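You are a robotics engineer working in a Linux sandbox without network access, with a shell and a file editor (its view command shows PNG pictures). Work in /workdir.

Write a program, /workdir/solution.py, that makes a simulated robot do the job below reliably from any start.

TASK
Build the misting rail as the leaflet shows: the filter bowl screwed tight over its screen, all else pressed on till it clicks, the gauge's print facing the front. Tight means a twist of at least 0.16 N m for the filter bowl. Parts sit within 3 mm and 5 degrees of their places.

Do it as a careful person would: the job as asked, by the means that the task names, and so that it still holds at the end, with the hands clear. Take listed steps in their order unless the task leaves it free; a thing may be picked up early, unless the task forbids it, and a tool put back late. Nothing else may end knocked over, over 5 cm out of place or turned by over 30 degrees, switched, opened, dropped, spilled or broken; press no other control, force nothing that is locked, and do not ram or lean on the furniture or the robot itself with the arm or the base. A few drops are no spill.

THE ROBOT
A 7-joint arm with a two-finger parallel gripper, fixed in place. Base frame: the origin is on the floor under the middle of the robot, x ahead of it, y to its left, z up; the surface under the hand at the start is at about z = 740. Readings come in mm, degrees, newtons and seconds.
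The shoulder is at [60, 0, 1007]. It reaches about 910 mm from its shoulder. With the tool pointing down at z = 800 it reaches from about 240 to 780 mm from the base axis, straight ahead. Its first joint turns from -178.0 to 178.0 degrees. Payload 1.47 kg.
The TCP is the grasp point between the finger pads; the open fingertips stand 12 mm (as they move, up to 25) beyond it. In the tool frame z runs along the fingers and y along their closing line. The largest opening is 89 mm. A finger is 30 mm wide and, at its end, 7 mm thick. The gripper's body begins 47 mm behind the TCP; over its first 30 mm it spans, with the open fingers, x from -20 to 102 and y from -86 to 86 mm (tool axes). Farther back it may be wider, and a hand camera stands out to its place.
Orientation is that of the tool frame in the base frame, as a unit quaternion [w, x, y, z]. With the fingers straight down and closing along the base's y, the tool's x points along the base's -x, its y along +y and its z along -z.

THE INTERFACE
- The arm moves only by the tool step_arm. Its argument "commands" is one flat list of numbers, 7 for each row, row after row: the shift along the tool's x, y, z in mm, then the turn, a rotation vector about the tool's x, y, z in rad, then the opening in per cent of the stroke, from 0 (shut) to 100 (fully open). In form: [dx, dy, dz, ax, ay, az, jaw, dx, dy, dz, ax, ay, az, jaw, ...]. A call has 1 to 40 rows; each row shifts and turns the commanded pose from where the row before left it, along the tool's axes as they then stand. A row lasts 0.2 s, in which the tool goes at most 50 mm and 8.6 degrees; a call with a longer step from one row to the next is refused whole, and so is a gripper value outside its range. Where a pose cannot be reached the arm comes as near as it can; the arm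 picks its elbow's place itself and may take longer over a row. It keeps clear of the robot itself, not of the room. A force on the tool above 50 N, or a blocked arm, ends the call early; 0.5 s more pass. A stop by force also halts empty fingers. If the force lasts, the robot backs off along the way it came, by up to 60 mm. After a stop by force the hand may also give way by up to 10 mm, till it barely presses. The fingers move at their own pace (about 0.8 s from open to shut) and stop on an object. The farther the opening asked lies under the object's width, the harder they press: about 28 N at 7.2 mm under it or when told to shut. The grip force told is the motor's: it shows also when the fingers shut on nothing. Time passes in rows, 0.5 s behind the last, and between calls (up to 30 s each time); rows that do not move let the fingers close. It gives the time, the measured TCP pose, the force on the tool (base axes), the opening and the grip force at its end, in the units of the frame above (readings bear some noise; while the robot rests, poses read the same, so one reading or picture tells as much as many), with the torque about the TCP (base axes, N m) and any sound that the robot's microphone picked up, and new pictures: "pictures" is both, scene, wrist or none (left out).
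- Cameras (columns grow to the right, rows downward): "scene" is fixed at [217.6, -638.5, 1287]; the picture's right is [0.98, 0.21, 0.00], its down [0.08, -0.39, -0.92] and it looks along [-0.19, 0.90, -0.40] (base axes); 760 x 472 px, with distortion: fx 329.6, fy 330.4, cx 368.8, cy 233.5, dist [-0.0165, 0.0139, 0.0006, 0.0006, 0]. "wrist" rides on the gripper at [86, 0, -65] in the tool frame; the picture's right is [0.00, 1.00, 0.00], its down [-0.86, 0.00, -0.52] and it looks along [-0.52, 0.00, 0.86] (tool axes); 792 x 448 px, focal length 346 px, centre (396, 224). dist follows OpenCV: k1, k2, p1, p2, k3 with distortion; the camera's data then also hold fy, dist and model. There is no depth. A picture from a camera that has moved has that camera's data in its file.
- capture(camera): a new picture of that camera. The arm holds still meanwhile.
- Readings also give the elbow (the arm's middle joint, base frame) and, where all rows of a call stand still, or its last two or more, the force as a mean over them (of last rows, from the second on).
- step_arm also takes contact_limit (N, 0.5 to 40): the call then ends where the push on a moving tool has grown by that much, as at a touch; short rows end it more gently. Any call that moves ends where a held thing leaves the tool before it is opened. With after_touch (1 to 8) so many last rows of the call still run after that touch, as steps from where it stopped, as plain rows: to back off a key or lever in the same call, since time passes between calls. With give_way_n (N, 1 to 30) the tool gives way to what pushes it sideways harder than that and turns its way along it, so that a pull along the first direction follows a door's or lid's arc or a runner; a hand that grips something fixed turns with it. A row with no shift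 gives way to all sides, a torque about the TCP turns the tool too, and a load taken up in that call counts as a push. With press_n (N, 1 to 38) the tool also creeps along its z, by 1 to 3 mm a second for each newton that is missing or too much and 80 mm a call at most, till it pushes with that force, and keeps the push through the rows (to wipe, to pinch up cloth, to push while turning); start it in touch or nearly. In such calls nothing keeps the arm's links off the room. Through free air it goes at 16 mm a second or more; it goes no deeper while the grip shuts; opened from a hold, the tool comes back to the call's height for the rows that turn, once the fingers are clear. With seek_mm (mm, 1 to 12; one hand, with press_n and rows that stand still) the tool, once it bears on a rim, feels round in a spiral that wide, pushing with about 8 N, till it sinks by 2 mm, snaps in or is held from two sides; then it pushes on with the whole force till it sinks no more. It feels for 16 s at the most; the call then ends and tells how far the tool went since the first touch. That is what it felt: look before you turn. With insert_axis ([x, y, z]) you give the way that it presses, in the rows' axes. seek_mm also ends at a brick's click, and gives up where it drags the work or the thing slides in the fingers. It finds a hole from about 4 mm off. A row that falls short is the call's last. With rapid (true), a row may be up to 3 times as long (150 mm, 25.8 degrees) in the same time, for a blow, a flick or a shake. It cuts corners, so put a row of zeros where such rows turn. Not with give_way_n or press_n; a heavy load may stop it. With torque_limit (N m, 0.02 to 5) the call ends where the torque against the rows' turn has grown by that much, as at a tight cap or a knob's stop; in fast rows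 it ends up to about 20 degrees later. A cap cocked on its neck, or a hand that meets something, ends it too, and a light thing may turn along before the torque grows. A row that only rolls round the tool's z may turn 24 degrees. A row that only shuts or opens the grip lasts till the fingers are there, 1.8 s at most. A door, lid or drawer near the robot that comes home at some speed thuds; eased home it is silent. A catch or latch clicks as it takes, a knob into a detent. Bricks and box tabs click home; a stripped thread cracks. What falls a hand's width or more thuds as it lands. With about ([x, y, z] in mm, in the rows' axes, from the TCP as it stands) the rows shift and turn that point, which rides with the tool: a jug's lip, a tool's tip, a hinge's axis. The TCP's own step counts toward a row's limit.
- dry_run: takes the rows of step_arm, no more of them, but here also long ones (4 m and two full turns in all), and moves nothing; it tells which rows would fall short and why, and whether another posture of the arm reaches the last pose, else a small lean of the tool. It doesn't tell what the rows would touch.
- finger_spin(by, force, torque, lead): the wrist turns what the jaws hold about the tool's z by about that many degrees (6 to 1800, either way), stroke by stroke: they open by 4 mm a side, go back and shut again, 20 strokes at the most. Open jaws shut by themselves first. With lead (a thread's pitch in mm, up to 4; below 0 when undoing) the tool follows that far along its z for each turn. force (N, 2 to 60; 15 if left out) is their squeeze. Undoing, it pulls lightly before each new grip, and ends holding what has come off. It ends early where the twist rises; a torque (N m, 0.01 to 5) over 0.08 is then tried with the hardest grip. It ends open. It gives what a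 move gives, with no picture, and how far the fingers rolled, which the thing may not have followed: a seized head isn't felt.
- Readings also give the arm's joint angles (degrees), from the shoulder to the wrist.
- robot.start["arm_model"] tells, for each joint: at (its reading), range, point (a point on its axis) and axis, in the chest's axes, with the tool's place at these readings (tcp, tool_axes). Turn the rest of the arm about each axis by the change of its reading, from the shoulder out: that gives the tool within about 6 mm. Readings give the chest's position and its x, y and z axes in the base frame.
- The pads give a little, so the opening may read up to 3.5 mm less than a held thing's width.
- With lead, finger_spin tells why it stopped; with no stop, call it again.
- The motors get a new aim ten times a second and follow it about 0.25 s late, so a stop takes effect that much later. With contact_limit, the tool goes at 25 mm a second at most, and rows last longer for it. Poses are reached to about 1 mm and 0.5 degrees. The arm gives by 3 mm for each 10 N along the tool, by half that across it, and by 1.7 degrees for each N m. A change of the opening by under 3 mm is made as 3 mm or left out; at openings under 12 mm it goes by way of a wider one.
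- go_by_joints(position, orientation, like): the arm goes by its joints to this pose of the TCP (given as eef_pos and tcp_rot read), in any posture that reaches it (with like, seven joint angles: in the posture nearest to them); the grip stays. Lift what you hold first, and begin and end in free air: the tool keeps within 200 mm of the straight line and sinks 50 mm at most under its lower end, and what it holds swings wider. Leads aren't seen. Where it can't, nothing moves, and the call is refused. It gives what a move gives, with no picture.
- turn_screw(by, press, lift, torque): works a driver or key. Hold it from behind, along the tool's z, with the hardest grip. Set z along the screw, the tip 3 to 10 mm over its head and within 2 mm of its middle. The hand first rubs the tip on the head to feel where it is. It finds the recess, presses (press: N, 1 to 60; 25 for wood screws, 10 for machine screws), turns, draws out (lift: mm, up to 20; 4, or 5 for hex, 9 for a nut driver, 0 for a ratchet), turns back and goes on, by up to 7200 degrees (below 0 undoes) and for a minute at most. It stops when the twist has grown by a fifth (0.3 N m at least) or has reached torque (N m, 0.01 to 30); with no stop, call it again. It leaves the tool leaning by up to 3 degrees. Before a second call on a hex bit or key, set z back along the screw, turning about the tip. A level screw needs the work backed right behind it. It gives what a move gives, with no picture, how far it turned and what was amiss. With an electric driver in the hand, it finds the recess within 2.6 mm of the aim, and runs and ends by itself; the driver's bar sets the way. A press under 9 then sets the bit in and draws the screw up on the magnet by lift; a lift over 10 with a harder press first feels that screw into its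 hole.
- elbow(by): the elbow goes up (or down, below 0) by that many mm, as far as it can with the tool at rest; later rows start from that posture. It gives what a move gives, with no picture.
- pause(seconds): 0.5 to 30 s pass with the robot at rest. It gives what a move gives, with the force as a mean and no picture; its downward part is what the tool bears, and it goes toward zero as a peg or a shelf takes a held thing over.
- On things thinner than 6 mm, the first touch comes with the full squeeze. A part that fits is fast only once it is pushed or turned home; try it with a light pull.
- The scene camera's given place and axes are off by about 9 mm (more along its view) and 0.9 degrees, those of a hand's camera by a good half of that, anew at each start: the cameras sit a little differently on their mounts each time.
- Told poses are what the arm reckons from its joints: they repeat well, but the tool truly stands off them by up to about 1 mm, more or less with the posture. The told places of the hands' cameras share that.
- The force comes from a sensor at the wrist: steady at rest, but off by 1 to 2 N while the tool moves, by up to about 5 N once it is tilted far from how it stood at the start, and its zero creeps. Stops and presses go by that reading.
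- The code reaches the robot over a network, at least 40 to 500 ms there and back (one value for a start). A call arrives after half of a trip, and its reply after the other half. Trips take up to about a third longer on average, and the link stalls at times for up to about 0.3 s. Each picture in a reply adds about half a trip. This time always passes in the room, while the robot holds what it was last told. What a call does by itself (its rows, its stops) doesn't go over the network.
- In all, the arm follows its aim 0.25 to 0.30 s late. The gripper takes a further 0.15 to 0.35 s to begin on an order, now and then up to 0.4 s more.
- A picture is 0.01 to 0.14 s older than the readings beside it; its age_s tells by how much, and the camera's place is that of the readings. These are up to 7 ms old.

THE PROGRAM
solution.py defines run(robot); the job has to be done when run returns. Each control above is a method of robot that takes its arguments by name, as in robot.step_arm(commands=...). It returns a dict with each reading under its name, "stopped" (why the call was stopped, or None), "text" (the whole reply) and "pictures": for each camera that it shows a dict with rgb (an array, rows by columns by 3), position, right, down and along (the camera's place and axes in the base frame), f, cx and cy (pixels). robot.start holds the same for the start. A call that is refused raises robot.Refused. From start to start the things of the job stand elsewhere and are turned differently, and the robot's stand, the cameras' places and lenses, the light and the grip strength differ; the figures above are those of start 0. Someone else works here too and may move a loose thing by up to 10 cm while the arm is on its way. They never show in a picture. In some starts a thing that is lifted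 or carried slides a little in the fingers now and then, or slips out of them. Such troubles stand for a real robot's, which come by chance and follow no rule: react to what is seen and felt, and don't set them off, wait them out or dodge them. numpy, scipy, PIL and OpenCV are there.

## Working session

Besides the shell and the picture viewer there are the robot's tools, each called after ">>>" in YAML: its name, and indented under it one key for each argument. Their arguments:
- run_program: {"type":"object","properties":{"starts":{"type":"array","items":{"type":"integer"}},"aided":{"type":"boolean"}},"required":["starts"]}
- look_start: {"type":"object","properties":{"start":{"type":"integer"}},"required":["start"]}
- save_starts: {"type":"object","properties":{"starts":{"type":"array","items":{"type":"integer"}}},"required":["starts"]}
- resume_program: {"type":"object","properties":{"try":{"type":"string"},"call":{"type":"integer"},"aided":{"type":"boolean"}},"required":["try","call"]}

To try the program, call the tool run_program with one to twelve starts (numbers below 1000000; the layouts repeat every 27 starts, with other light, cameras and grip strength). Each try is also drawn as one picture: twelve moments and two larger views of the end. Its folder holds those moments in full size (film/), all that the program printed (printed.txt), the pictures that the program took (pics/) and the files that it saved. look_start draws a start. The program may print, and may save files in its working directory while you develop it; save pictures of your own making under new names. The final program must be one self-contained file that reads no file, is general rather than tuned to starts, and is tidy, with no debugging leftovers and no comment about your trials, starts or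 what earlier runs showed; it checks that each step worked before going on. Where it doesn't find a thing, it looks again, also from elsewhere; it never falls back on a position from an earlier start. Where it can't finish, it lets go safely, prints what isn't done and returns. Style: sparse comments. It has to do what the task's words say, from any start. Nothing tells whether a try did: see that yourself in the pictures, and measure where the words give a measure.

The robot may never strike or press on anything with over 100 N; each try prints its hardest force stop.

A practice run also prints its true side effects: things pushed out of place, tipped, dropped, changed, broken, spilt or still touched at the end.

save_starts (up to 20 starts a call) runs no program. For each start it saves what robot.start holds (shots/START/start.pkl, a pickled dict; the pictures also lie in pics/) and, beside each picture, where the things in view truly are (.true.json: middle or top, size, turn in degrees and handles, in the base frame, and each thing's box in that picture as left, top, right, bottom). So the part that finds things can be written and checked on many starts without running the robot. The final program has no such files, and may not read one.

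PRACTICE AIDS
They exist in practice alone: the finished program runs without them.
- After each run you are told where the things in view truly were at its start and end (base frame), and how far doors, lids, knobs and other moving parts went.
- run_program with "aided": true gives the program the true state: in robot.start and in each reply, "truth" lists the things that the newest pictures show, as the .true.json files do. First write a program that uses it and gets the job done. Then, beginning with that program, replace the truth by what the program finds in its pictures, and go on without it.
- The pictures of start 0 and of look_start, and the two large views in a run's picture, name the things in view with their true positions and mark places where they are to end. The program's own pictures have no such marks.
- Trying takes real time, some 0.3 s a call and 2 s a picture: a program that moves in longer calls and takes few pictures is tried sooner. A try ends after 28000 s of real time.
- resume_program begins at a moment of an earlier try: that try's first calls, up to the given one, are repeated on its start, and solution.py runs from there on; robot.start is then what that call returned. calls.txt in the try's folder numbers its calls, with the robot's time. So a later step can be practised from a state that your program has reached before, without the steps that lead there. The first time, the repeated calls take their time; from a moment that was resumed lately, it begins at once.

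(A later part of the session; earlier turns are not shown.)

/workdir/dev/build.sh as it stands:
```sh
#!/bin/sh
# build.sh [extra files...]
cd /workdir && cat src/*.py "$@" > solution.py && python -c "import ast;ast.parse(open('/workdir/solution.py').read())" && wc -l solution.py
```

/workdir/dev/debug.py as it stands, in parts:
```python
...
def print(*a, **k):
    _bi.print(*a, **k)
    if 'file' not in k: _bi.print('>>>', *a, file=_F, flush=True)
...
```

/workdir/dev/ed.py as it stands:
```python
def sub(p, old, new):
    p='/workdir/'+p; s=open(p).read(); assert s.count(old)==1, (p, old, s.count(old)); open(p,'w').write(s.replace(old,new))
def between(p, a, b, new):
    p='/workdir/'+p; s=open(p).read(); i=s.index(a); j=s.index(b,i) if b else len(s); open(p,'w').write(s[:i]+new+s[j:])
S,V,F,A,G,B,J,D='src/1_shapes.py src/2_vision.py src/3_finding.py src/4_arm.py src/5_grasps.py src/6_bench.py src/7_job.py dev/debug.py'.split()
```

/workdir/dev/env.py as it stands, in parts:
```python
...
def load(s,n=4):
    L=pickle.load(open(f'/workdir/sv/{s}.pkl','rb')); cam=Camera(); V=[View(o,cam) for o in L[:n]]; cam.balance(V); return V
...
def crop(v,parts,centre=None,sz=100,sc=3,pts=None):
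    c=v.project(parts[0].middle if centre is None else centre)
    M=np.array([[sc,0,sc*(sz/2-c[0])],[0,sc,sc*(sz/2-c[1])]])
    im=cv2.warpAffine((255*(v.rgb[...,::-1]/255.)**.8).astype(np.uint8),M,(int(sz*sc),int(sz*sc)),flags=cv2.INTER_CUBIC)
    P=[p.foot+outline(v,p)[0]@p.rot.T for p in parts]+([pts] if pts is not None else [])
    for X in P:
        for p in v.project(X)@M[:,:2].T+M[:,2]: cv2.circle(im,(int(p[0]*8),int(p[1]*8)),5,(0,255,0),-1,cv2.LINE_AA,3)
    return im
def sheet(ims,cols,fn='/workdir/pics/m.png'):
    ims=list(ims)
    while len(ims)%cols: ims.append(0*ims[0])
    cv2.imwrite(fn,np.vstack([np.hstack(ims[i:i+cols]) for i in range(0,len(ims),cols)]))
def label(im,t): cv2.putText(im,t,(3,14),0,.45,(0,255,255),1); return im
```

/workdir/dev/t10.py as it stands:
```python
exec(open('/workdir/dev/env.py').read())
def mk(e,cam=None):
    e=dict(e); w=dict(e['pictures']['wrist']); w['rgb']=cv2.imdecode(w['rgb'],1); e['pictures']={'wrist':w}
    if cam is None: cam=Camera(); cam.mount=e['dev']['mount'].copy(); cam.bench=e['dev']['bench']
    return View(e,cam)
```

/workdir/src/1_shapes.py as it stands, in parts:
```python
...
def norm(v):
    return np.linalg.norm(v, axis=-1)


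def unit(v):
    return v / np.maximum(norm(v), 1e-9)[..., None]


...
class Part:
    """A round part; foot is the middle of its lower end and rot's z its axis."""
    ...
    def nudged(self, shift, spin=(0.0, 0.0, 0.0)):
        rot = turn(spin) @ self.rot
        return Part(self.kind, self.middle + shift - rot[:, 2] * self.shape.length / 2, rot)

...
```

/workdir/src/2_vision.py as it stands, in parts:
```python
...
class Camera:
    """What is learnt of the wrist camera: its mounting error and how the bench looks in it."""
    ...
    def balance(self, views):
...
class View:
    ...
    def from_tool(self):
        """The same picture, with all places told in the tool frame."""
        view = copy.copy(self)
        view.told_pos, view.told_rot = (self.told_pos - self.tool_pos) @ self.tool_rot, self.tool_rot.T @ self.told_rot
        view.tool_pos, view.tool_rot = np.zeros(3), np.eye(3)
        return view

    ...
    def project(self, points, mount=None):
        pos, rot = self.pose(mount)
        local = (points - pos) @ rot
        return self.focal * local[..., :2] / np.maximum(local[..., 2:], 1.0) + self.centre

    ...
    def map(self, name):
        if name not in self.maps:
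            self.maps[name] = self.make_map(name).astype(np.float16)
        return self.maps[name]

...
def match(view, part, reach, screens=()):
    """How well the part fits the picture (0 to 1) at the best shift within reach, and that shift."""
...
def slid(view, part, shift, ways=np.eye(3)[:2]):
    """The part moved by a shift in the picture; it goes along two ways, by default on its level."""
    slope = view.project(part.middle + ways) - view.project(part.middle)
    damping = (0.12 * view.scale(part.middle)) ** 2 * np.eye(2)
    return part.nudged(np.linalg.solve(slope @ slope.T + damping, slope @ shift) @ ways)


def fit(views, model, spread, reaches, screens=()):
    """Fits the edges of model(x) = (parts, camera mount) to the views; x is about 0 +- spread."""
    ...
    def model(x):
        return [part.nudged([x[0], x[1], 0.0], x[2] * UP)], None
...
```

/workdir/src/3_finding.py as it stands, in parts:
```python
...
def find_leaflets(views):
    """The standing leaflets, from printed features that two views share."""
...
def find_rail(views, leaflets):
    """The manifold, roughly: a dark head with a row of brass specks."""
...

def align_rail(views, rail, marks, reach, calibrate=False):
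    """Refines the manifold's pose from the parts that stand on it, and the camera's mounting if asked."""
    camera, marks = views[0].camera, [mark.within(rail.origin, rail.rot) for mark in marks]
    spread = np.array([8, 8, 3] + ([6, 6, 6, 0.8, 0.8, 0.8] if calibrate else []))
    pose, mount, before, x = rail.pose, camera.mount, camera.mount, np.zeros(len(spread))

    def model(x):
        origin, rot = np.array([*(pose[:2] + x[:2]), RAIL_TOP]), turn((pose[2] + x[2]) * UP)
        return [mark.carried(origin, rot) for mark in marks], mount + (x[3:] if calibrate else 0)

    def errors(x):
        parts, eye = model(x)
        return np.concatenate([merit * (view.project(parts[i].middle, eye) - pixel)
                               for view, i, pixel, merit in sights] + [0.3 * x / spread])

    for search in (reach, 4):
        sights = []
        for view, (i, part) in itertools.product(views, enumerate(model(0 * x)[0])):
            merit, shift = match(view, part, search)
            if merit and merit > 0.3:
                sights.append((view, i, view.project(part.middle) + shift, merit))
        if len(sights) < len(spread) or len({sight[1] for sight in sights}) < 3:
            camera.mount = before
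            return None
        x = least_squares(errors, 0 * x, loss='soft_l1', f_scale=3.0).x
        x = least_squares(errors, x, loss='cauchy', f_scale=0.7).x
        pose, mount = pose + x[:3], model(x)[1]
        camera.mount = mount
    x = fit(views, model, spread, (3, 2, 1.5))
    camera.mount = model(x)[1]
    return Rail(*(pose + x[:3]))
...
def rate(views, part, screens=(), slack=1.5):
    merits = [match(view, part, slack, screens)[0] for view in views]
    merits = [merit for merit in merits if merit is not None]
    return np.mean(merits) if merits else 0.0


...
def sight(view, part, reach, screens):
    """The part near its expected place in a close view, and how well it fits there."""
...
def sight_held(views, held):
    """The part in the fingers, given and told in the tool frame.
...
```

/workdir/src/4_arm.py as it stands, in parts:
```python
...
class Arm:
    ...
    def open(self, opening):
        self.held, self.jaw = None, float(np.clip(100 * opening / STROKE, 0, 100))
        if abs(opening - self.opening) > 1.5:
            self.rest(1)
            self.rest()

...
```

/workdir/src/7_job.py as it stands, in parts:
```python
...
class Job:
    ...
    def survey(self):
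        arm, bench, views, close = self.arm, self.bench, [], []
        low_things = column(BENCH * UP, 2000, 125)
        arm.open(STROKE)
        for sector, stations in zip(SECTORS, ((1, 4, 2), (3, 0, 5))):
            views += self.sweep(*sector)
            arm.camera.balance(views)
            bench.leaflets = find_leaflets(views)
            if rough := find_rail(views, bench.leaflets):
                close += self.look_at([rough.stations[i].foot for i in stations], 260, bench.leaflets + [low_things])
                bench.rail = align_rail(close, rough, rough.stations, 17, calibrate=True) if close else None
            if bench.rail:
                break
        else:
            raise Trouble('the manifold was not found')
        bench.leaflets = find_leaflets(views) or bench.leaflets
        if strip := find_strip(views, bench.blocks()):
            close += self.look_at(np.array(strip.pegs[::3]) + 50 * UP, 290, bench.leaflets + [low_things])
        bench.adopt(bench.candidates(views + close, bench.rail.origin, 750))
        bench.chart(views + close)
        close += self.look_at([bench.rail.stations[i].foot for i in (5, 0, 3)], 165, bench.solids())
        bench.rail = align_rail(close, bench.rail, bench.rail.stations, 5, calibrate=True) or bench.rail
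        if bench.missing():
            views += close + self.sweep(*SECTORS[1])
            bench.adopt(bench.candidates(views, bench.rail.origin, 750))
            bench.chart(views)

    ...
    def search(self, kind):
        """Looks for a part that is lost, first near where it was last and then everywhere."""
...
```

View /workdir/pics/m.png

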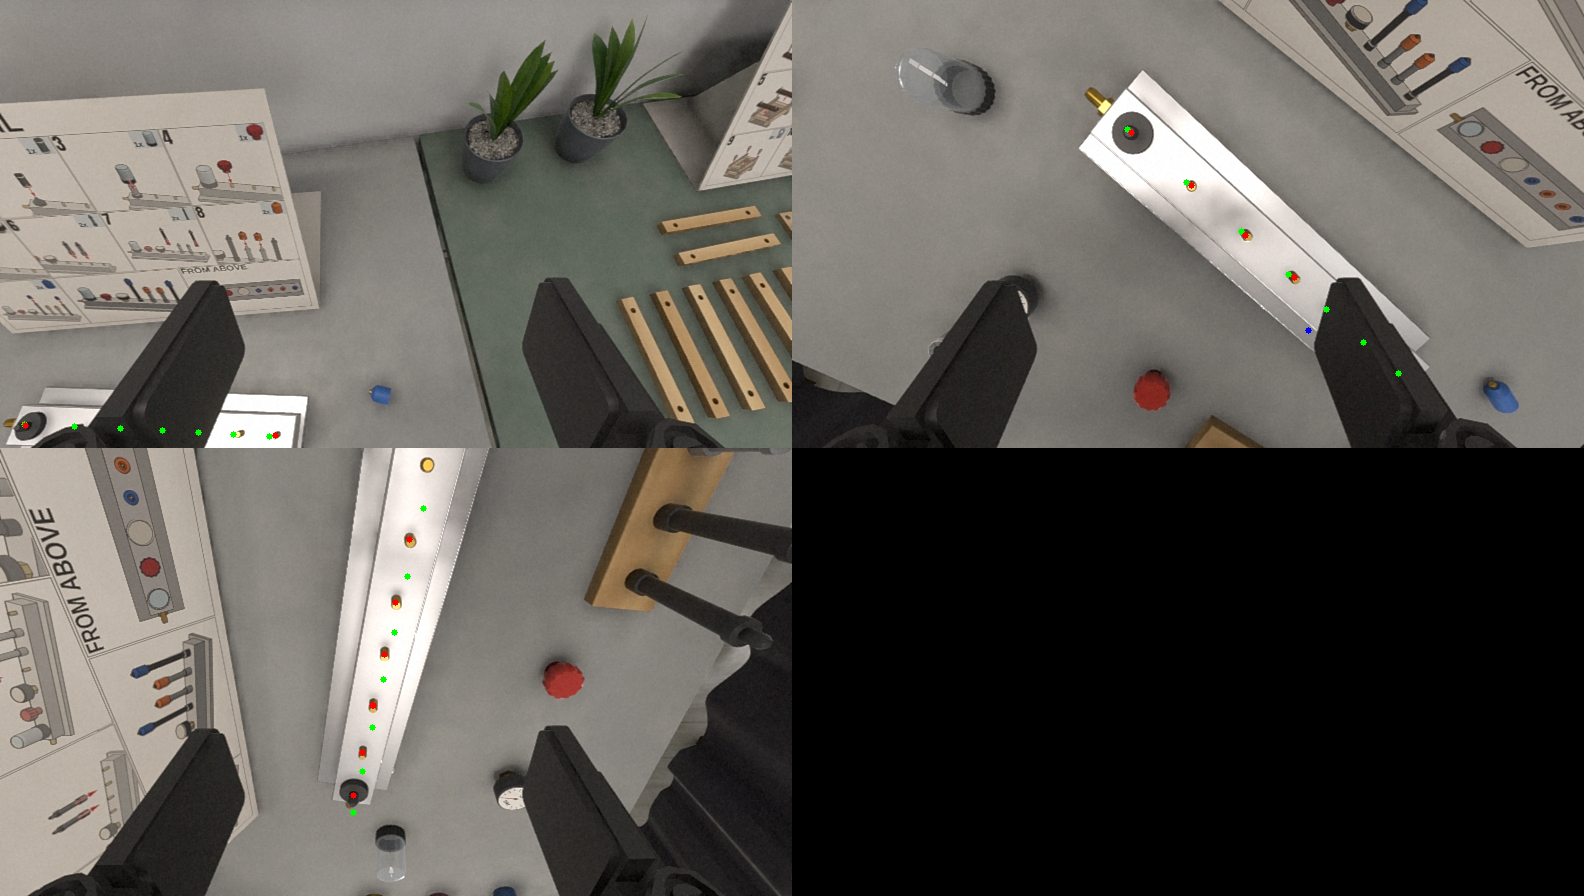

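```bash
cd /workdir && python3 - <<'EOF'
exec(open('dev/ed.py').read())
sub(F,'''def align_rail(views, rail, marks, reach, calibrate=False):''','''def sightings(view, parts, reach):
    """Where a row of parts shows: index, pixel and merit. Neighbours look alike, so a long shift has to suit all."""
    def near(offset):
        found = [(i, *match(view, part.nudged(offset), min(reach, 10))) for i, part in enumerate(parts)]
        return [(i, view.project(parts[i].middle + offset) + shift, merit)
                for i, merit, shift in found if merit and merit > 0.3]

    offsets = [slid(view, part, match(view, part, reach)[1]).foot - part.foot for part in parts if reach > 10]
    return max(map(near, [0.0] + offsets), key=lambda found: sum(merit for _, _, merit in found))


def align_rail(views, rail, marks, reach, calibrate=False):''')
sub(F,'''        sights = []
        for view, (i, part) in itertools.product(views, enumerate(model(0 * x)[0])):
            merit, shift = match(view, part, search)
            if merit and merit > 0.3:
                sights.append((view, i, view.project(part.middle) + shift, merit))
        if len(sights) < len(spread) or len({sight[1] for sight in sights}) < 3:
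''','''        sights = [(view, *found) for view in views for found in sightings(view, model(0 * x)[0], search)]
        askew = norm(mount[:3]) > 32 or norm(mount[3:]) > 3
        if askew or len(sights) < len(spread) or len({sight[1] for sight in sights}) < 3:
''')
sub(J,'rough.stations, 17, calibrate','rough.stations, 28, calibrate')
EOF
cat > dev/t26.py <<'EOF'
exec(open('/workdir/dev/t10.py').read())
import re
part=int(sys.argv[1]); scale=float(sys.argv[2]); rng=np.random.default_rng(part+int(scale*10))
runs=sorted(glob.glob('/workdir/runs/05[02345]*'))[::-1][part::2]
for d in runs:
    try: L=pickle.load(open(d+'/L.pkl','rb')); log=open(d+'/log.txt').read()
    except Exception as e: continue
    m=re.search(r'survey.*rail \[([^\]]*)\] mount \[([^\]]*)\]',log)
    pose=np.array(m[1].split(),float); mount=np.array(m[2].split(),float)
    n=next(i for i,e in enumerate(L) if 'look_at' in e['dev']['who'])
    cam=Camera(); V=[mk(e,cam) for e in L[:n]]; cam.balance(V); C=[mk(e,cam) for e in L[n:n+3]]
    if '259' in d: pose=np.array([607.3,190.9,258]); delta=0*mount
    else:
        delta=scale*rng.normal(size=6)*[3.2,3.2,6.9,.33,.33,.33]; cam.mount=mount-delta
    t=time.time(); lf=find_leaflets(V); rough=find_rail(V,lf)
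    r=rough and align_rail(C,rough,rough.stations,28,calibrate=True)
    print(d[-12:],'delta',delta.round(1),'lf',len(lf)//2,'rough',rough and (rough.pose-pose).round(0),'fine',r and (r.pose-pose).round(1),'mount err',(cam.mount-(0 if '259' in d else mount)).round(1),f'{time.time()-t:.0f}s',flush=True)
EOF
(timeout 560 python3 dev/t26.py 0 2.2 > /tmp/a.txt 2>&1 &  timeout 560 python3 dev/t26.py 1 2.2 > /tmp/b.txt 2>&1; wait); cat /tmp/a.txt /tmp/b.txt
```

```text
055_start259 delta [ 0.  0. -0.  0. -0. -0.] lf 2 rough [ 7. 13.  0.] fine [ 0.7  0.1 -0.1] mount err [ 3.2  6.3  4.2 -0.5  0.4  0.4] 5s
055_start257 delta [ -9.8  -8.5 -19.8  -0.5   1.1  -1.2] lf 1 rough [ -7. -11.   1.] fine [0.  0.1 0.1] mount err [-0.1 -0.6 -0.2 -0.2 -0.  -0.1] 5s
055_start255 delta [ 6.6  8.9 -5.4 -0.5  0.3  0.9] lf 1 rough [ 4. 15.  1.] fine [0.  0.  0.2] mount err [-0.1  1.3 -0.6  0.2  0.1 -0.3] 4s
055_start253 delta [15.2  6.3 24.2 -0.3 -0.6 -1.2] lf 1 rough [ 5. -2.  4.] fine None mount err [-15.2  -6.3 -24.2   0.3   0.6   1.2] 5s
054_start251 delta [-8.1 -2.6  2.9 -1.   0.6 -0.1] lf 2 rough [ 7.  3. -1.] fine [-0.   0.  -0.2] mount err [ 0.5  0.7 -0.2  0.2 -0.1  0.2] 5s
054_start249 delta [-4.5 -5.4 30.7  0.1 -0.7 -0.7] lf 2 rough [-105. -706.    3.] fine None mount err [  4.5   5.4 -30.7  -0.1   0.7   0.7] 4s
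054_start247 delta [12.9 -4.1 18.   1.  -1.7  1. ] lf 1 rough [-13.  -8.   1.] fine [-0.1  0.1 -0.3] mount err [ 0.6  0.2 -0.2 -0.  -0.1  0.2] 5s
053_start245 delta [-1.5 -7.6 -8.3  0.4  0.3  0.3] lf 2 rough [-9. -5. -2.] fine [-0.2 -0.  -0.2] mount err [ 1.1 -0.1 -0.1 -0.  -0.2  0.1] 5s
053_start243 delta [-5.1  9.  22.8  1.3  0.7  1.4] lf 1 rough None fine None mount err [  5.1  -9.  -22.8  -1.3  -0.7  -1.4] 6s
053_start241 delta [14.7  5.  13.4  0.4  0.4  0.6] lf 2 rough [-6. 17.  1.] fine [-0.1  0.   0.1] mount err [-0.2 -0.  -0.3  0.   0.  -0.2] 5s
053_start239 delta [-12.   -2.3   7.4  -1.5  -1.    1.2] lf 0 rough [  8. -17.   2.] fine [-0.  -0.   0.2] mount err [ 0.1 -0.3 -0.3 -0.1 -0.1 -0.2] 5s
052_start237 delta [-7.5 -3.3  5.7 -0.3 -0.6 -0.4] lf 1 rough [  5. -12.  -1.] fine [-0.2 -0.2  0.2] mount err [-0.5  0.6 -0.3  0.1  0.1 -0.1] 5s
052_start234 delta [-3.  -4.1  2.8  1.2  0.3  1.2] lf 2 rough [-9. -6.  1.] fine [ 0.2  0.3 -0.2] mount err [ 0.7 -0.5  0.3 -0.1 -0.1  0.2] 5s
052_start232 delta [ 5.2  5.9  8.9 -0.2  0.3  0.2] lf 2 rough [ 4. 13.  0.] fine [0.  0.1 0.4] mount err [-0.8  1.  -0.3  0.1  0.1 -0.4] 5s
050_start235 delta [-7.8  5.3  8.8  0.3 -0.4 -1.9] lf 3 rough [ 7. -7. -1.] fine [-0.1  0.1 -0.2] mount err [ 0.5  0.5 -0.2  0.1 -0.2  0.2] 4s
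050_start229 delta [ 10.3  -0.5 -33.1   0.5  -0.5   0.5] lf 1 rough [ -59. -585. -174.] fine None mount err [-10.3   0.5  33.1  -0.5   0.5  -0.5] 5s
050_start227 delta [-0.7  8.   3.5  0.2  0.1  0.9] lf 2 rough [ 4.  5. -0.] fine [ 0.  -0.   0.3] mount err [-0.6  0.5 -0.2  0.1  0.1 -0.3] 6s
050_start220 delta [-9.1  8.3 10.5 -0.4 -0.  -0.3] lf 2 rough [16. -2. -1.] fine [ 0.   0.  -0.1] mount err [ 0.6  0.2 -0.  -0.  -0.1  0.1] 4s
055_start258 delta [ 3.9  1.5 -0.9 -1.7  0.3 -1.5] lf 1 rough [14.  5. -1.] fine [-0.1 -0.1 -0.2] mount err [-0.4 -0.3 -0.2 -0.   0.1  0.2] 5s
055_start256 delta [ 6.4  4.3 12.6  0.6  0.2 -0.4] lf 1 rough [-0.  5.  0.] fine [ 0.1 -0.   0.4] mount err [ 0.5 -0.2 -0.2 -0.1 -0.1 -0.4] 6s
055_start254 delta [-2.2 10.6 -8.8 -0.2 -0.5 -0.4] lf 2 rough [10. -1. -0.] fine [-0.1 -0.2  0.2] mount err [-0.4  0.4 -0.4  0.1  0.1 -0.2] 5s
054_start252 delta [-2.2  1.8 -4.5 -0.3 -0.4  0.1] lf 2 rough [ 4. -4. -0.] fine [-0.1  0.1 -0.4] mount err [ 0.7  1.2 -0.6  0.2 -0.1  0.4] 5s
054_start250 delta [-9.5  0.4 19.9 -0.6 -0.   2. ] lf 0 rough [ 10. -10.   1.] fine [ 0.1  0.1 -0. ] mount err [-0.2  0.1 -0.2 -0.  -0.   0.1] 6s
054_start248 delta [ -7.  -11.4  -6.5   1.3   1.5  -0.9] lf 1 rough [-22.   1.   0.] fine [-0.1 -0.  -0. ] mount err [-0.4 -0.4 -0.2 -0.1  0.1 -0. ] 5s
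054_start246 delta [ 4.   0.  -8.9 -1.4  0.7 -0.6] lf 2 rough [-4. 12.  1.] fine [ 0.1  0.  -0.3] mount err [ 0.8  0.8 -0.4  0.2 -0.2  0.3] 5s
053_start244 delta [ 2.1  0.6 28.4  0.9 -0.8 -0.2] lf 2 rough [  42. -738.   14.] fine None mount err [ -2.1  -0.6 -28.4  -0.9   0.8   0.2] 4s
053_start242 delta [ 7.3 -9.4 -6.   0.2 -1.2 -0.9] lf 2 rough [-12.  -1.  -1.] fine [ 0.1 -0.1 -0.2] mount err [ 0.2  0.6 -0.6  0.1  0.   0.2] 5s
053_start240 delta [-12.    2.   -8.5   0.7   0.1   0.4] lf 2 rough [ -1. -13.   1.] fine [-0.   0.   0.4] mount err [-0.7  1.  -0.2  0.2  0.1 -0.5] 4s
052_start238 delta [-0.6  5.3 -1.6 -0.7  0.9  0.7] lf 1 rough [ 6. 13.  1.] fine [-0.1 -0.2 -0. ] mount err [ 0.4 -0.3  0.  -0.1 -0.1  0. ] 4s
052_start236 delta [16.  -1.  -8.8 -1.1 -2.8 -0.9] lf 1 rough [10. -6. -0.] fine [-0.2  0.1  0.1] mount err [ 0.3  0.6 -0.5  0.2 -0.1 -0.2] 5s
052_start233 delta [  3.4  -6.2 -39.4   0.4  -0.4  -0.3] lf 2 rough [-117. -244.  -32.] fine None mount err [-3.4  6.2 39.4 -0.4  0.4  0.3] 4s
052_start231 delta [-3.  -0.9  7.2 -1.3 -0.2 -0.4] lf 2 rough [ 8. -3. -1.] fine [-0.1  0.  -0.3] mount err [ 0.7 -1.   0.  -0.2 -0.1  0.2] 6s
050_start230 delta [ 8.  -7.3 24.9  0.4  1.2 -0.5] lf 1 rough [-18.   4.   1.] fine None mount err [ -8.    7.3 -24.9  -0.4  -1.2   0.5] 5s
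050_start228 delta [  5.7   2.6 -22.7  -0.2  -0.3  -0.7] lf 1 rough [-2.  4.  2.] fine [-0.1 -0.3  0.1] mount err [-0.  -0.9  0.1 -0.2  0.  -0.1] 5s
050_start226 delta [ -5.4 -10.1  -7.1   0.2  -0.6  -1.1] lf 2 rough [-13. -19.  -0.] fine [ 0.1 -0.2  0.4] mount err [ 0.1  1.7 -0.2  0.4 -0.1 -0.4] 5s
```

```bash
cd /workdir && cat > dev/t27.py <<'EOF'
exec(open('/workdir/dev/t10.py').read())
import re
_s=sightings
def sightings(v,p,r):
    f=_s(v,p,r); print(r,[(i,round(m,2),(px-v.project(p[i].middle)).round().tolist()) for i,px,m in f], v.camera.mount); return f
for d,delta in (('055_start253',[15.2,6.3,24.2,-0.3,-0.6,-1.2]),('050_start230',[8,-7.3,24.9,0.4,1.2,-0.5])):
    d='/workdir/runs/'+d
    L=pickle.load(open(d+'/L.pkl','rb')); log=open(d+'/log.txt').read()
    m=re.search(r'survey.*rail \[([^\]]*)\] mount \[([^\]]*)\]',log)
    pose=np.array(m[1].split(),float); mount=np.array(m[2].split(),float); print(mount)
    n=next(i for i,e in enumerate(L) if 'look_at' in e['dev']['who'])
    cam=Camera(); V=[mk(e,cam) for e in L[:n]]; cam.balance(V); C=[mk(e,cam) for e in L[n:n+3]]
    cam.mount=mount-delta
    lf=find_leaflets(V); rough=find_rail(V,lf)
    r=rough and align_rail(C,rough,rough.stations,28,calibrate=True)
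EOF
python3 dev/t27.py
```

```text
[-5.5  2.1 -0.1 -0.3  0.  -0.2]
28 [(0, 0.35, [-19.0, -18.0]), (1, 0.8, [-18.0, -15.0]), (2, 0.77, [-11.0, -8.0]), (3, 0.7, [-4.0, -3.0]), (4, 0.68, [1.0, 2.0]), (5, 0.62, [8.0, 7.0])] [-20.7  -4.2 -24.3   0.    0.6   1. ]
28 [(0, 0.34, [-17.0, 4.0]), (1, 0.74, [-23.0, 3.0]), (2, 0.75, [-16.0, 0.0]), (3, 0.79, [-10.0, -3.0]), (4, 0.78, [-5.0, -6.0]), (5, 0.77, [2.0, -10.0])] [-20.7  -4.2 -24.3   0.    0.6   1. ]
28 [(0, 0.33, [-23.0, -25.0]), (1, 0.44, [-17.0, -24.0]), (2, 0.76, [-19.0, -15.0]), (3, 0.78, [-21.0, -6.0]), (4, 0.72, [-22.0, -0.0]), (5, 0.7, [-24.0, 5.0]), (6, 0.4, [-27.0, 3.0])] [-20.7  -4.2 -24.3   0.    0.6   1. ]
[-0.3 -1.9  3.  -0.   0.1  0.6]
28 [(0, 0.6, [-12.0, -19.0]), (1, 0.58, [-5.0, -15.0]), (2, 0.79, [2.0, -10.0]), (3, 0.71, [7.0, -6.0]), (4, 0.66, [11.0, -3.0]), (5, 0.67, [15.0, -1.0]), (6, 0.66, [17.0, 1.0])] [ -8.3   5.4 -21.9  -0.4  -1.1   1.1]
28 [(0, 0.69, [-32.0, 20.0]), (1, 0.66, [-33.0, 18.0]), (2, 0.7, [-35.0, 15.0]), (5, 0.42, [-27.0, 53.0]), (6, 0.42, [-29.0, 61.0])] [ -8.3   5.4 -21.9  -0.4  -1.1   1.1]
28 [(0, 0.53, [6.0, 28.0]), (1, 0.7, [2.0, 27.0]), (2, 0.7, [-3.0, 27.0]), (3, 0.66, [-8.0, 28.0]), (4, 0.62, [-11.0, 27.0])] [ -8.3   5.4 -21.9  -0.4  -1.1   1.1]
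4 [(0, 0.79, [0.0, 0.0]), (1, 0.64, [0.0, 0.0]), (2, 0.79, [0.0, 0.0]), (3, 0.73, [0.0, 0.0]), (4, 0.66, [-1.0, 0.0]), (5, 0.65, [0.0, 0.0]), (6, 0.68, [-1.0, 0.0])] [-0.76 -1.19  3.47  0.1   0.14  0.35]
4 [(0, 0.76, [0.0, 0.0]), (1, 0.69, [0.0, 0.0]), (2, 0.75, [0.0, 0.0]), (3, 0.71, [0.0, 0.0]), (4, 0.76, [0.0, 0.0]), (5, 0.77, [0.0, 0.0]), (6, 0.8, [1.0, 0.0])] [-0.76 -1.19  3.47  0.1   0.14  0.35]
4 [(0, 0.82, [0.0, 1.0]), (1, 0.73, [0.0, 0.0]), (2, 0.69, [0.0, 0.0]), (3, 0.68, [0.0, 0.0]), (4, 0.66, [0.0, 0.0]), (5, 0.62, [0.0, -1.0]), (6, 0.56, [0.0, -1.0])] [-0.76 -1.19  3.47  0.1   0.14  0.35]
```

```bash
cd /workdir && dev/build.sh dev/debug.py; for p in "055_start257 1030 1206" "053_start242 800 990" "053_start239 1000 1162"; do set -- $p; echo == $1; awk -v a=$2 -v b=$3 '{t=substr($1,2)+0; if (t>=a && t<=b) print substr($0,1,170)}' runs/$1/log.txt | grep -vE "feel|bear 0:" ; done
```

```text
2320 solution.py
== 055_start257
[1030] plan (blue nozzle@[594.8   3.3 750. ]/[-0.22, 0.98, 0.0] blue nozzle@[678.4   0.9 871. ] ()) -> (hold(60,w20,c1.6) . . None)  
[1038] sight  -> (0.76 blue nozzle@[594.5   4.4 750. ]/[-0.22, 0.98, 0.0]) #60 
[1049]   shut 20.1
[1058]   held #61 n1 m0.78 dmid(tool) [-2.3  0.7  3.5] tip -12.3
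[1062]   held #62 n2 m0.76 dmid(tool) [-2.5  0.7  3.6] tip -12.2
[1068]   held #63 n1 m0.78 dmid(tool) [ 0. -0.  0.] tip 0.0
[1068] sight_support  -> ([-0.4 -0.9  0. ] .)  2s
[1077]   bear 5: moved [ 0.2  0.  -0.1] F [-1.1  0.2  4.7] 1s
[1084] caught  -> False z 882.0 
[1095]   bear 5: moved [ 0.1 -0.1 -0.1] F [-1.1 -0.   4.5] 1s
[1102] caught  -> False z 882.2 
[1111]   bear 5: moved [ 0.2  0.  -0.1] F [-1.3 -0.5  4.7] 1s
[1118] caught  -> False z 881.6 
[1129]   bear 5: moved [ 0.2  0.1 -0.1] F [-1.7  0.3  4.3] 1s
[1136] caught  -> False z 881.1 
[1147]   bear 5: moved [ 0.2  0.  -0.1] F [-1.7 -0.2  4.4] 1s
[1154] caught  -> False z 880.9 
[1165]   bear 5: moved [ 0.2  0.  -0.1] F [-1.6 -0.1  5.3] 1s
[1171] caught  -> False z 882.6 
[1184]   bear 5: moved [-0.4  0.  -0.8] F [0.1 0.1 4.1] 3s
[1184]   press from depth allowance 7.9
[1194]    ! snap None
[1194]   bear 30: moved [-0.3 -1.  -8.9] F [ 1.  -1.2 21.8] 10s
[1194]   bear 16: moved [0. 0. 0.] F [ 1.  -1.2 21.8] 0s
[1199]   LANDED blue nozzle lean 48 err x -3.3 y 0.2 z -4.3
[1199]   bear 0.5: moved [0. 0. 0.] F [ 0.9 -0.6  0.8] 0s
[1206] END done 12 cpu 69
== 053_start242
[800] plan (blue nozzle@[604.5  30.5 750. ]/[0.07, 1.0, 0.0] blue nozzle@[699.5  83.2 871. ] ()) -> (hold(60,w20,c1.6) . . None)  
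[810] sight  -> (0.79 blue nozzle@[604.6  31.8 750. ]/[0.06, 1.0, 0.0]) #47 
[822]   shut 20.0
[830]   held #48 n1 m0.78 dmid(tool) [-2.6 -0.3  3.6] tip -12.9
[834]   held #49 n2 m0.77 dmid(tool) [-2.9 -0.4  3.8] tip -13.1
[840]   held #50 n1 m0.79 dmid(tool) [-0.2 -0.2 -0.1] tip -0.0
[840] sight_support  -> ([ 0.1 -0.9  0. ] .)  2s
[850]   bear 5: moved [0.3 0.1 0. ] F [-0.7  0.3  4.2] 1s
[856] caught  -> False z 881.0 
[868]   bear 5: moved [ 0.4  0.1 -0.1] F [-1.4 -0.4  4. ] 1s
[875] caught  -> False z 881.2 
[886]   bear 5: moved [-0.1  0.1 -0.1] F [-0.7 -0.3  4.4] 1s
[893] caught  -> False z 880.0 
[904]   bear 5: moved [ 0.3  0.  -0.1] F [-1.3 -0.1  4.4] 1s
[911] caught  -> False z 881.0 
[922]   bear 5: moved [ 0.1  0.  -0.1] F [-1.5 -0.2  4.3] 1s
[929] caught  -> False z 881.1 
[941]   bear 5: moved [ 0.2 -0.1 -0.1] F [-1.6 -0.6  4.1] 1s
[948] caught  -> False z 881.1 
[960]   bear 5: moved [-0.2 -0.1 -2.1] F [-1.2 -0.2  4.6] 3s
[960]   press from depth allowance 7.4
[972]    ! snap None
[972]   bear 30: moved [-0.4 -1.5 -8.9] F [ 1.  -0.4 22.2] 11s
[972]   bear 16: moved [0. 0. 0.] F [ 1.  -0.4 22.2] 0s
[978]   LANDED blue nozzle lean 47 err x -3.3 y -0.4 z -5.1
[978]   bear 0.5: moved [0. 0. 0.] F [-0.1 -1.1  1.2] 0s
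[984] plan (blue nozzle@[ 502.4 -109.4  750. ]/[0.57, 0.82, 0.0] blue nozzle@[690.9 208.9 871. ] ()) -> (hold(75,w20,c1.1) . . None)  
[990] sight  -> (0.81 blue nozzle@[ 503.3 -109.2  750. ]/[0.57, 0.82, 0.0]) #51 
== 053_start239
[1000] sight  -> (0.77 blue nozzle@[539.  303.9 750. ]/[-0.95, -0.31, 0.0]) #65 
[1010]   shut 19.9
[1020]   held #66 n1 m0.78 dmid(tool) [-4.   0.   2.1] tip -12.1
[1024]   held #67 n2 m0.78 dmid(tool) [-5.9 -0.1  4. ] tip -11.3
[1029]   held #68 n1 m0.78 dmid(tool) [-0.1 -0.2 -0.1] tip 0.0
[1029] sight_support  -> ([-0.2 -0.5  0. ] .)  
[1039]   bear 5: moved [-0.2 -0.2 -0.1] F [-0.   0.8  4.4] 1s
[1045] caught  -> False z 879.3 
[1056]   bear 5: moved [ 0.1 -0.1 -0.1] F [-1.6 -0.1  5.3] 1s
[1063] caught  -> False z 880.5 
[1074]   bear 5: moved [ 0.2 -0.1 -0.1] F [-1.5 -0.   4.4] 1s
[1080] caught  -> False z 879.1 
[1088]   bear 5: moved [ 0.1  0.  -0.1] F [-1.5  0.3  4.8] 1s
[1094] caught  -> False z 879.5 
[1105]   bear 5: moved [ 0.2 -0.2  0. ] F [-1.3  0.5  4.5] 1s
[1112] caught  -> False z 879.7 
[1122]   bear 5: moved [ 0.2  0.  -0.1] F [-1.4  0.3  4.3] 1s
[1129] caught  -> False z 879.4 
[1142]   bear 5: moved [ 0.5 -1.2 -3.5] F [-1.  -1.   5.5] 4s
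[1142]   press from depth allowance 6.0
[1150]    ! snap None
[1150]   bear 30: moved [-0.7 -1.5 -6.9] F [-1.5 -0.2 23.1] 8s
[1150]   bear 16: moved [0. 0. 0.] F [-1.5 -0.2 23.1] 0s
[1155]   LANDED blue nozzle lean 48 err x -2.6 y 0.2 z -5.5
[1155]   bear 0.5: moved [0. 0. 0.] F [ 0.7 -0.3  0.4] 0s
[1162] END done 12 cpu 90
```

>>> run_program:
  starts: [259,260,261,262,263,264,265]

```text
start 259: the program ran to its end; ended at 941 s after 457 calls; force stops 0; side effects: none; picture: runs/056_start259/film.png
truly, at the start (base frame, mm): mist manifold middle [608.0, 194.0, 768.0], turned -102.0 degrees; filter screen middle [405.0, 380.0, 757.0], turned -87.0 degrees; filter bowl middle [601.0, 456.0, 767.0], turned -117.0 degrees; valve wheel middle [446.0, 208.0, 753.0], turned 57.0 degrees; pressure gauge middle [466.0, 352.0, 755.0], turned 126.0 degrees; long riser middle [411.0, 119.0, 808.0], turned -96.0 degrees; blue nozzle middle [595.0, -78.0, 750.0], turned 67.0 degrees; short riser middle [397.0, -12.0, 788.0], turned -96.0 degrees; orange nozzle middle [470.0, -11.0, 750.0], turned 114.0 degrees; short riser middle [402.0, 31.0, 788.0], turned -96.0 degrees; orange nozzle middle [471.0, -127.0, 750.0], turned -31.0 degrees; long riser middle [407.0, 75.0, 808.0], turned -96.0 degrees; blue nozzle middle [453.0, -75.0, 750.0], turned 162.0 degrees; peg strip middle [404.0, 53.0, 753.0], turned -96.0 degrees
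truly, at the end (base frame, mm): mist manifold middle [608.0, 194.0, 768.0], turned -102.0 degrees; filter screen middle [635.0, 322.0, 801.0], turned -106.0 degrees; filter bowl middle [635.0, 323.0, 804.0], turned -123.0 degrees; valve wheel middle [624.0, 269.0, 789.0], turned 24.0 degrees; pressure gauge middle [612.0, 216.0, 791.0], turned -102.0 degrees; long riser middle [602.0, 167.0, 830.0], turned -98.0 degrees; blue nozzle middle [602.0, 167.0, 885.0], turned 107.0 degrees; orange nozzle middle [593.0, 126.0, 845.0], turned -173.0 degrees; long riser middle [575.0, 43.0, 830.0], turned -99.0 degrees; blue nozzle middle [575.0, 43.0, 885.0], turned -104.0 degrees
The misting rail is built.

start 260: the program ran to its end; ended at 843 s after 497 calls; force stops 0; side effects: none; picture: runs/056_start260/film.png
truly, at the start (base frame, mm): mist manifold middle [640.0, 229.0, 768.0], turned 130.0 degrees; filter screen middle [264.0, 453.0, 757.0], turned -114.0 degrees; filter bowl middle [383.0, 491.0, 759.0], turned 80.0 degrees; valve wheel middle [271.0, 569.0, 753.0], turned 135.0 degrees; pressure gauge middle [298.0, 291.0, 755.0], turned -22.0 degrees; long riser middle [441.0, 163.0, 808.0], turned -37.0 degrees; blue nozzle middle [542.0, -31.0, 750.0], turned 88.0 degrees; short riser middle [547.0, 84.0, 788.0], turned -37.0 degrees; orange nozzle middle [563.0, 153.0, 750.0], turned -17.0 degrees; short riser middle [511.0, 110.0, 788.0], turned -37.0 degrees; orange nozzle middle [410.0, 377.0, 750.0], turned 94.0 degrees; long riser middle [476.0, 137.0, 808.0], turned -37.0 degrees; blue nozzle middle [623.0, 30.0, 750.0], turned 161.0 degrees; peg strip middle [494.0, 123.0, 753.0], turned -37.0 degrees
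truly, at the end (base frame, mm): mist manifold middle [640.0, 229.0, 768.0], turned 130.0 degrees; filter screen middle [724.0, 127.0, 801.0], turned -143.0 degrees; filter bowl middle [725.0, 127.0, 804.0], turned -61.0 degrees; valve wheel middle [689.0, 170.0, 789.0], turned 51.0 degrees; pressure gauge middle [654.0, 212.0, 791.0], turned 130.0 degrees; long riser middle [622.0, 251.0, 830.0], turned -34.0 degrees; blue nozzle middle [542.0, 348.0, 885.0], turned -152.0 degrees; short riser middle [596.0, 283.0, 810.0], turned 5.0 degrees; orange nozzle middle [569.0, 315.0, 845.0], turned 128.0 degrees; short riser middle [569.0, 315.0, 810.0], turned -68.0 degrees; orange nozzle middle [596.0, 283.0, 845.0], turned -151.0 degrees; long riser middle [542.0, 348.0, 830.0], turned -13.0 degrees; blue nozzle middle [623.0, 251.0, 885.0], turned -151.0 degrees
The misting rail is built.

start 261: the program ran to its end; ended at 1196 s after 601 calls; force stops 0; side effects: none; picture: runs/056_start261/film.png
truly, at the start (base frame, mm): mist manifold middle [622.0, 249.0, 768.0], turned -85.0 degrees; filter screen middle [583.0, 540.0, 757.0], turned -96.0 degrees; filter bowl middle [559.0, 477.0, 759.0], turned -47.0 degrees; valve wheel middle [434.0, 476.0, 753.0], turned -29.0 degrees; pressure gauge middle [447.0, 334.0, 755.0], turned 137.0 degrees; long riser middle [419.0, 255.0, 808.0], turned -87.0 degrees; blue nozzle middle [423.0, -10.0, 750.0], turned -170.0 degrees; short riser middle [426.0, 123.0, 788.0], turned -87.0 degrees; orange nozzle middle [530.0, 8.0, 750.0], turned -64.0 degrees; short riser middle [423.0, 167.0, 788.0], turned -87.0 degrees; orange nozzle middle [341.0, 143.0, 750.0], turned -89.0 degrees; long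 riser middle [421.0, 211.0, 808.0], turned -87.0 degrees; blue nozzle middle [469.0, 39.0, 750.0], turned 112.0 degrees; peg strip middle [422.0, 189.0, 753.0], turned -87.0 degrees; misting rail leaflet middle [825.0, 232.0, 873.0], turned -95.0 degrees; blue seedling pot middle [428.0, 660.0, 787.0], turned 9.0 degrees
truly, at the end (base frame, mm): mist manifold middle [622.0, 249.0, 768.0], turned -85.0 degrees; filter screen middle [610.0, 380.0, 801.0], turned -112.0 degrees; filter bowl middle [610.0, 381.0, 804.0], turned -104.0 degrees; valve wheel middle [615.0, 326.0, 789.0], turned -65.0 degrees; pressure gauge middle [620.0, 271.0, 791.0], turned -86.0 degrees; long riser middle [624.0, 221.0, 830.0], turned -101.0 degrees; blue nozzle middle [635.0, 96.0, 885.0], turned -68.0 degrees; short riser middle [627.0, 179.0, 810.0], turned -92.0 degrees; orange nozzle middle [627.0, 179.0, 845.0], turned -148.0 degrees; short riser middle [631.0, 137.0, 810.0], turned -113.0 degrees; orange nozzle middle [631.0, 137.0, 845.0], turned -75.0 degrees; long riser middle [635.0, 96.0, 830.0], turned -113.0 degrees; blue nozzle middle [624.0, 221.0, 885.0], turned -156.0 degrees
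Setback: the filter bowl left the fingers.
Setback: the long riser left the fingers.
The misting rail is built.

start 262: the program ran to its end; ended at 941 s after 516 calls; force stops 0; side effects: none; picture: runs/056_start262/film.png
truly, at the start (base frame, mm): mist manifold middle [473.0, 256.0, 768.0], turned 56.0 degrees; filter screen middle [56.0, 647.0, 757.0], turned -62.0 degrees; filter bowl middle [164.0, 792.0, 767.0], turned -41.0 degrees; valve wheel middle [81.0, 798.0, 753.0], turned -42.0 degrees; pressure gauge middle [112.0, 575.0, 755.0], turned -130.0 degrees; long riser middle [127.0, 460.0, 808.0], turned -38.0 degrees; blue nozzle middle [301.0, 397.0, 750.0], turned -30.0 degrees; short riser middle [231.0, 378.0, 788.0], turned -38.0 degrees; orange nozzle middle [100.0, 401.0, 750.0], turned -167.0 degrees; short riser middle [196.0, 405.0, 788.0], turned -38.0 degrees; orange nozzle middle [341.0, 332.0, 750.0], turned 176.0 degrees; long riser middle [161.0, 433.0, 808.0], turned -38.0 degrees; blue nozzle middle [144.0, 296.0, 750.0], turned -150.0 degrees
truly, at the end (base frame, mm): mist manifold middle [472.0, 256.0, 768.0], turned 56.0 degrees; filter screen middle [398.0, 147.0, 801.0], turned -124.0 degrees; filter bowl middle [399.0, 147.0, 804.0], turned -158.0 degrees; valve wheel middle [429.0, 193.0, 789.0], turned 135.0 degrees; pressure gauge middle [460.0, 238.0, 791.0], turned 56.0 degrees; long riser middle [558.0, 384.0, 830.0], turned -102.0 degrees; blue nozzle middle [488.0, 280.0, 885.0], turned 128.0 degrees; short riser middle [511.0, 315.0, 810.0], turned -73.0 degrees; orange nozzle middle [535.0, 349.0, 845.0], turned -43.0 degrees; short riser middle [535.0, 349.0, 810.0], turned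 -145.0 degrees; orange nozzle middle [511.0, 315.0, 845.0], turned 145.0 degrees; long riser middle [488.0, 280.0, 830.0], turned -83.0 degrees; blue nozzle middle [558.0, 384.0, 885.0], turned -43.0 degrees
The misting rail is built.

start 263: the program ran to its end; ended at 1200 s after 616 calls; force stops 0; side effects: none; picture: runs/056_start263/film.png
truly, at the start (base frame, mm): mist manifold middle [646.0, 283.0, 768.0], turned -96.0 degrees; filter screen middle [494.0, 547.0, 757.0], turned 74.0 degrees; filter bowl middle [627.0, 640.0, 759.0], turned 55.0 degrees; valve wheel middle [401.0, 399.0, 753.0], turned 125.0 degrees; pressure gauge middle [429.0, 510.0, 755.0], turned -71.0 degrees; long riser middle [472.0, 383.0, 808.0], turned -92.0 degrees; blue nozzle middle [487.0, 480.0, 750.0], turned 163.0 degrees; short riser middle [468.0, 251.0, 788.0], turned -92.0 degrees; orange nozzle middle [544.0, 276.0, 750.0], turned 130.0 degrees; short riser middle [469.0, 295.0, 788.0], turned -92.0 degrees; orange nozzle middle [446.0, 186.0, 750.0], turned -172.0 degrees; long riser middle [471.0, 339.0, 808.0], turned -92.0 degrees; blue nozzle middle [384.0, 216.0, 750.0], turned 168.0 degrees; peg strip middle [470.0, 317.0, 753.0], turned -92.0 degrees; pale slat middle [623.0, -245.0, 747.0], turned 1.0 degrees; pale slat middle [623.0, -295.0, 747.0], turned -1.0 degrees
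truly, at the end (base frame, mm): mist manifold middle [606.0, 283.0, 768.0], turned -96.0 degrees; filter screen middle [620.0, 414.0, 801.0], turned 61.0 degrees; filter bowl middle [620.0, 414.0, 804.0], turned -79.0 degrees; valve wheel middle [614.0, 360.0, 789.0], turned 160.0 degrees; pressure gauge middle [608.0, 305.0, 791.0], turned -96.0 degrees; long riser middle [590.0, 130.0, 830.0], turned -119.0 degrees; blue nozzle middle [590.0, 130.0, 885.0], turned -76.0 degrees; short riser middle [599.0, 214.0, 810.0], turned -98.0 degrees; orange nozzle middle [599.0, 214.0, 845.0], turned 130.0 degrees; short riser middle [594.0, 172.0, 810.0], turned -86.0 degrees; orange nozzle middle [594.0, 172.0, 845.0], turned -96.0 degrees; long riser middle [603.0, 255.0, 830.0], turned -108.0 degrees; blue nozzle middle [603.0, 255.0, 885.0], turned 124.0 degrees
The misting rail is built.

start 264: the program ran to its end; ended at 1290 s after 634 calls; force stops 0; side effects: none; picture: runs/056_start264/film.png
truly, at the start (base frame, mm): mist manifold middle [622.0, 329.0, 768.0], turned -90.0 degrees; filter screen middle [654.0, 550.0, 757.0], turned -155.0 degrees; filter bowl middle [718.0, 559.0, 759.0], turned -9.0 degrees; valve wheel middle [478.0, 489.0, 753.0], turned 112.0 degrees; pressure gauge middle [493.0, 562.0, 755.0], turned -139.0 degrees; long riser middle [526.0, 415.0, 808.0], turned -99.0 degrees; blue nozzle middle [701.0, 214.0, 750.0], turned 149.0 degrees; short riser middle [506.0, 285.0, 788.0], turned -99.0 degrees; orange nozzle middle [412.0, 151.0, 750.0], turned -101.0 degrees; short riser middle [512.0, 328.0, 788.0], turned -99.0 degrees; orange nozzle middle [443.0, 49.0, 750.0], turned -135.0 degrees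; long riser middle [519.0, 372.0, 808.0], turned -99.0 degrees; blue nozzle middle [449.0, 316.0, 750.0], turned -106.0 degrees; peg strip middle [516.0, 350.0, 753.0], turned -99.0 degrees
truly, at the end (base frame, mm): mist manifold middle [605.0, 305.0, 768.0], turned -90.0 degrees; filter screen middle [604.0, 436.0, 801.0], turned -75.0 degrees; filter bowl middle [604.0, 437.0, 804.0], turned -154.0 degrees; valve wheel middle [604.0, 382.0, 789.0], turned 172.0 degrees; pressure gauge middle [605.0, 327.0, 791.0], turned -90.0 degrees; long riser middle [606.0, 151.0, 830.0], turned -119.0 degrees; blue nozzle middle [606.0, 151.0, 885.0], turned -103.0 degrees; short riser middle [606.0, 235.0, 810.0], turned -109.0 degrees; orange nozzle middle [606.0, 193.0, 845.0], turned -90.0 degrees; short riser middle [606.0, 193.0, 810.0], turned -89.0 degrees; orange nozzle middle [606.0, 235.0, 845.0], turned -159.0 degrees; long riser middle [605.0, 277.0, 830.0], turned -108.0 degrees; blue nozzle middle [605.0, 277.0, 885.0], turned 120.0 degrees
The misting rail is built.

start 265: the program ran to its end; ended at 1099 s after 621 calls; force stops 0; side effects: none; picture: runs/056_start265/film.png
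truly, at the start (base frame, mm): mist manifold middle [676.0, 333.0, 768.0], turned -89.0 degrees; filter screen middle [551.0, 447.0, 757.0], turned 15.0 degrees; filter bowl middle [664.0, 567.0, 759.0], turned -30.0 degrees; valve wheel middle [444.0, 190.0, 753.0], turned 109.0 degrees; pressure gauge middle [564.0, 504.0, 755.0], turned -23.0 degrees; long riser middle [538.0, 369.0, 808.0], turned -92.0 degrees; blue nozzle middle [484.0, 75.0, 750.0], turned -151.0 degrees; short riser middle [533.0, 238.0, 788.0], turned -92.0 degrees; orange nozzle middle [608.0, 21.0, 750.0], turned -13.0 degrees; short riser middle [535.0, 282.0, 788.0], turned -92.0 degrees; orange nozzle middle [593.0, 179.0, 750.0], turned 59.0 degrees; long riser middle [536.0, 326.0, 808.0], turned -92.0 degrees; blue nozzle middle [615.0, 105.0, 750.0], turned 109.0 degrees; pale slat middle [673.0, -295.0, 747.0], turned 1.0 degrees; pale slat middle [673.0, -345.0, 747.0], turned -1.0 degrees; pale slat middle [673.0, -395.0, 747.0], turned -1.0 degrees
truly, at the end (base frame, mm): mist manifold middle [625.0, 284.0, 768.0], turned -90.0 degrees; filter screen middle [625.0, 416.0, 801.0], turned 1.0 degrees; filter bowl middle [625.0, 416.0, 804.0], turned -36.0 degrees; valve wheel middle [625.0, 361.0, 789.0], turned 59.0 degrees; pressure gauge middle [625.0, 306.0, 791.0], turned -90.0 degrees; long riser middle [625.0, 256.0, 830.0], turned -101.0 degrees; blue nozzle middle [626.0, 130.0, 885.0], turned -68.0 degrees; short riser middle [626.0, 214.0, 810.0], turned -102.0 degrees; orange nozzle middle [626.0, 214.0, 845.0], turned -159.0 degrees; short riser middle [626.0, 172.0, 810.0], turned -93.0 degrees; orange nozzle middle [626.0, 172.0, 845.0], turned -62.0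 degrees; long riser middle [626.0, 130.0, 830.0], turned -111.0 degrees; blue nozzle middle [625.0, 256.0, 885.0], turned 171.0 degrees
The misting rail is built.
```

```bash
cd /workdir && cat > dev/t28.py <<'EOF'
exec(open('/workdir/dev/t10.py').read())
ims=[]
for r,i in [('055_start257',61),('053_start242',48),('053_start239',66),('053_start240',53)]:
    L=pickle.load(open('/workdir/runs/'+r+'/L.pkl','rb')); e=L[i]; v=mk(e).from_tool(); h=Part(*e['dev']['held'])
    s=sight_held([mk(e)],h)
    print(r,'held',h.middle,h.axis,'seen',s.middle,s.axis, rate([v],h), rate([v],s))
    c=s.middle
    ims+= [label(crop(v,[],c,sz=130,sc=3),r), crop(v,[h],c,sz=130,sc=3), crop(v,[s],c,sz=130,sc=3)]
    closing=np.array([0,1.,0]); ray=unit(h.middle-v.pose()[0]); ways=np.array([closing,np.cross(closing,ray),ray])
    for tip in (0,-4,-8,-12,-16,-20):
        row=[]
        for depth in (-4,-2,0,2,4,6,8):
            g=h.nudged(depth*ray,tip*closing); g=slid(v,g,match(v,g,10)[1],ways[:2])
            x=fit([v],lambda x:([g.nudged(x@ways[:2])],None),(1,1),(2,1.5)); g=g.nudged(x@ways[:2]); row.append(rate([v],g,slack=0.3))
        print(tip,np.round(row,2))
sheet(ims,3)
EOF
python3 dev/t28.py
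```

```text
055_start257 held [10.72  0.   18.52] [ 0.87  0.   -0.5 ] seen [ 8.46  0.69 22.  ] [ 0.74  0.   -0.67] 0.5236186248274292 0.7752875190915584
0 [0.47 0.48 0.54 0.56 0.56 0.56 0.53]
-4 [0.45 0.47 0.48 0.48 0.48 0.49 0.5 ]
-8 [0.42 0.45 0.46 0.45 0.45 0.46 0.45]
-12 [0.37 0.4  0.42 0.43 0.43 0.43 0.42]
-16 [0.35 0.37 0.39 0.4  0.39 0.4  0.4 ]
-20 [0.34 0.34 0.36 0.37 0.38 0.39 0.38]
053_start242 held [10.28  0.   19.35] [ 0.87 -0.   -0.5 ] seen [ 7.64 -0.3  23.  ] [ 0.73 -0.   -0.68] 0.49433787724044626 0.7789433550801502
0 [0.43 0.48 0.49 0.51 0.53 0.52 0.51]
-4 [0.42 0.44 0.44 0.45 0.45 0.45 0.47]
-8 [0.41 0.42 0.43 0.42 0.42 0.4  0.43]
-12 [0.38 0.4  0.4  0.4  0.4  0.4  0.35]
-16 [0.35 0.36 0.37 0.38 0.39 0.39 0.38]
-20 [0.33 0.33 0.35 0.36 0.37 0.37 0.37]
053_start239 held [ 9.75  0.   18.74] [ 0.86  0.   -0.5 ] seen [ 5.75  0.02 20.84] [ 0.74  0.   -0.67] 0.39484325753471 0.7769291857011994
0 [0.43 0.48 0.51 0.52 0.53 0.52 0.51]
-4 [0.45 0.45 0.45 0.46 0.43 0.47 0.48]
-8 [0.4  0.43 0.44 0.45 0.44 0.42 0.44]
-12 [0.34 0.35 0.38 0.39 0.38 0.39 0.39]
-16 [0.29 0.31 0.32 0.34 0.34 0.36 0.36]
-20 [0.3  0.3  0.3  0.3  0.35 0.35 0.35]
053_start240 held [10.87  0.   18.55] [ 0.87 -0.   -0.5 ] seen [ 6.   -0.31 24.56] [ 0.74 -0.   -0.67] 0.4834996484045666 0.7120488729312823
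0 [0.37 0.44 0.48 0.51 0.52 0.51 0.5 ]
-4 [0.37 0.41 0.43 0.42 0.43 0.45 0.45]
-8 [0.36 0.38 0.39 0.4  0.4  0.39 0.37]
-12 [0.33 0.34 0.36 0.37 0.38 0.38 0.38]
-16 [0.31 0.32 0.33 0.34 0.37 0.37 0.37]
-20 [0.3  0.31 0.31 0.32 0.33 0.34 0.35]
```

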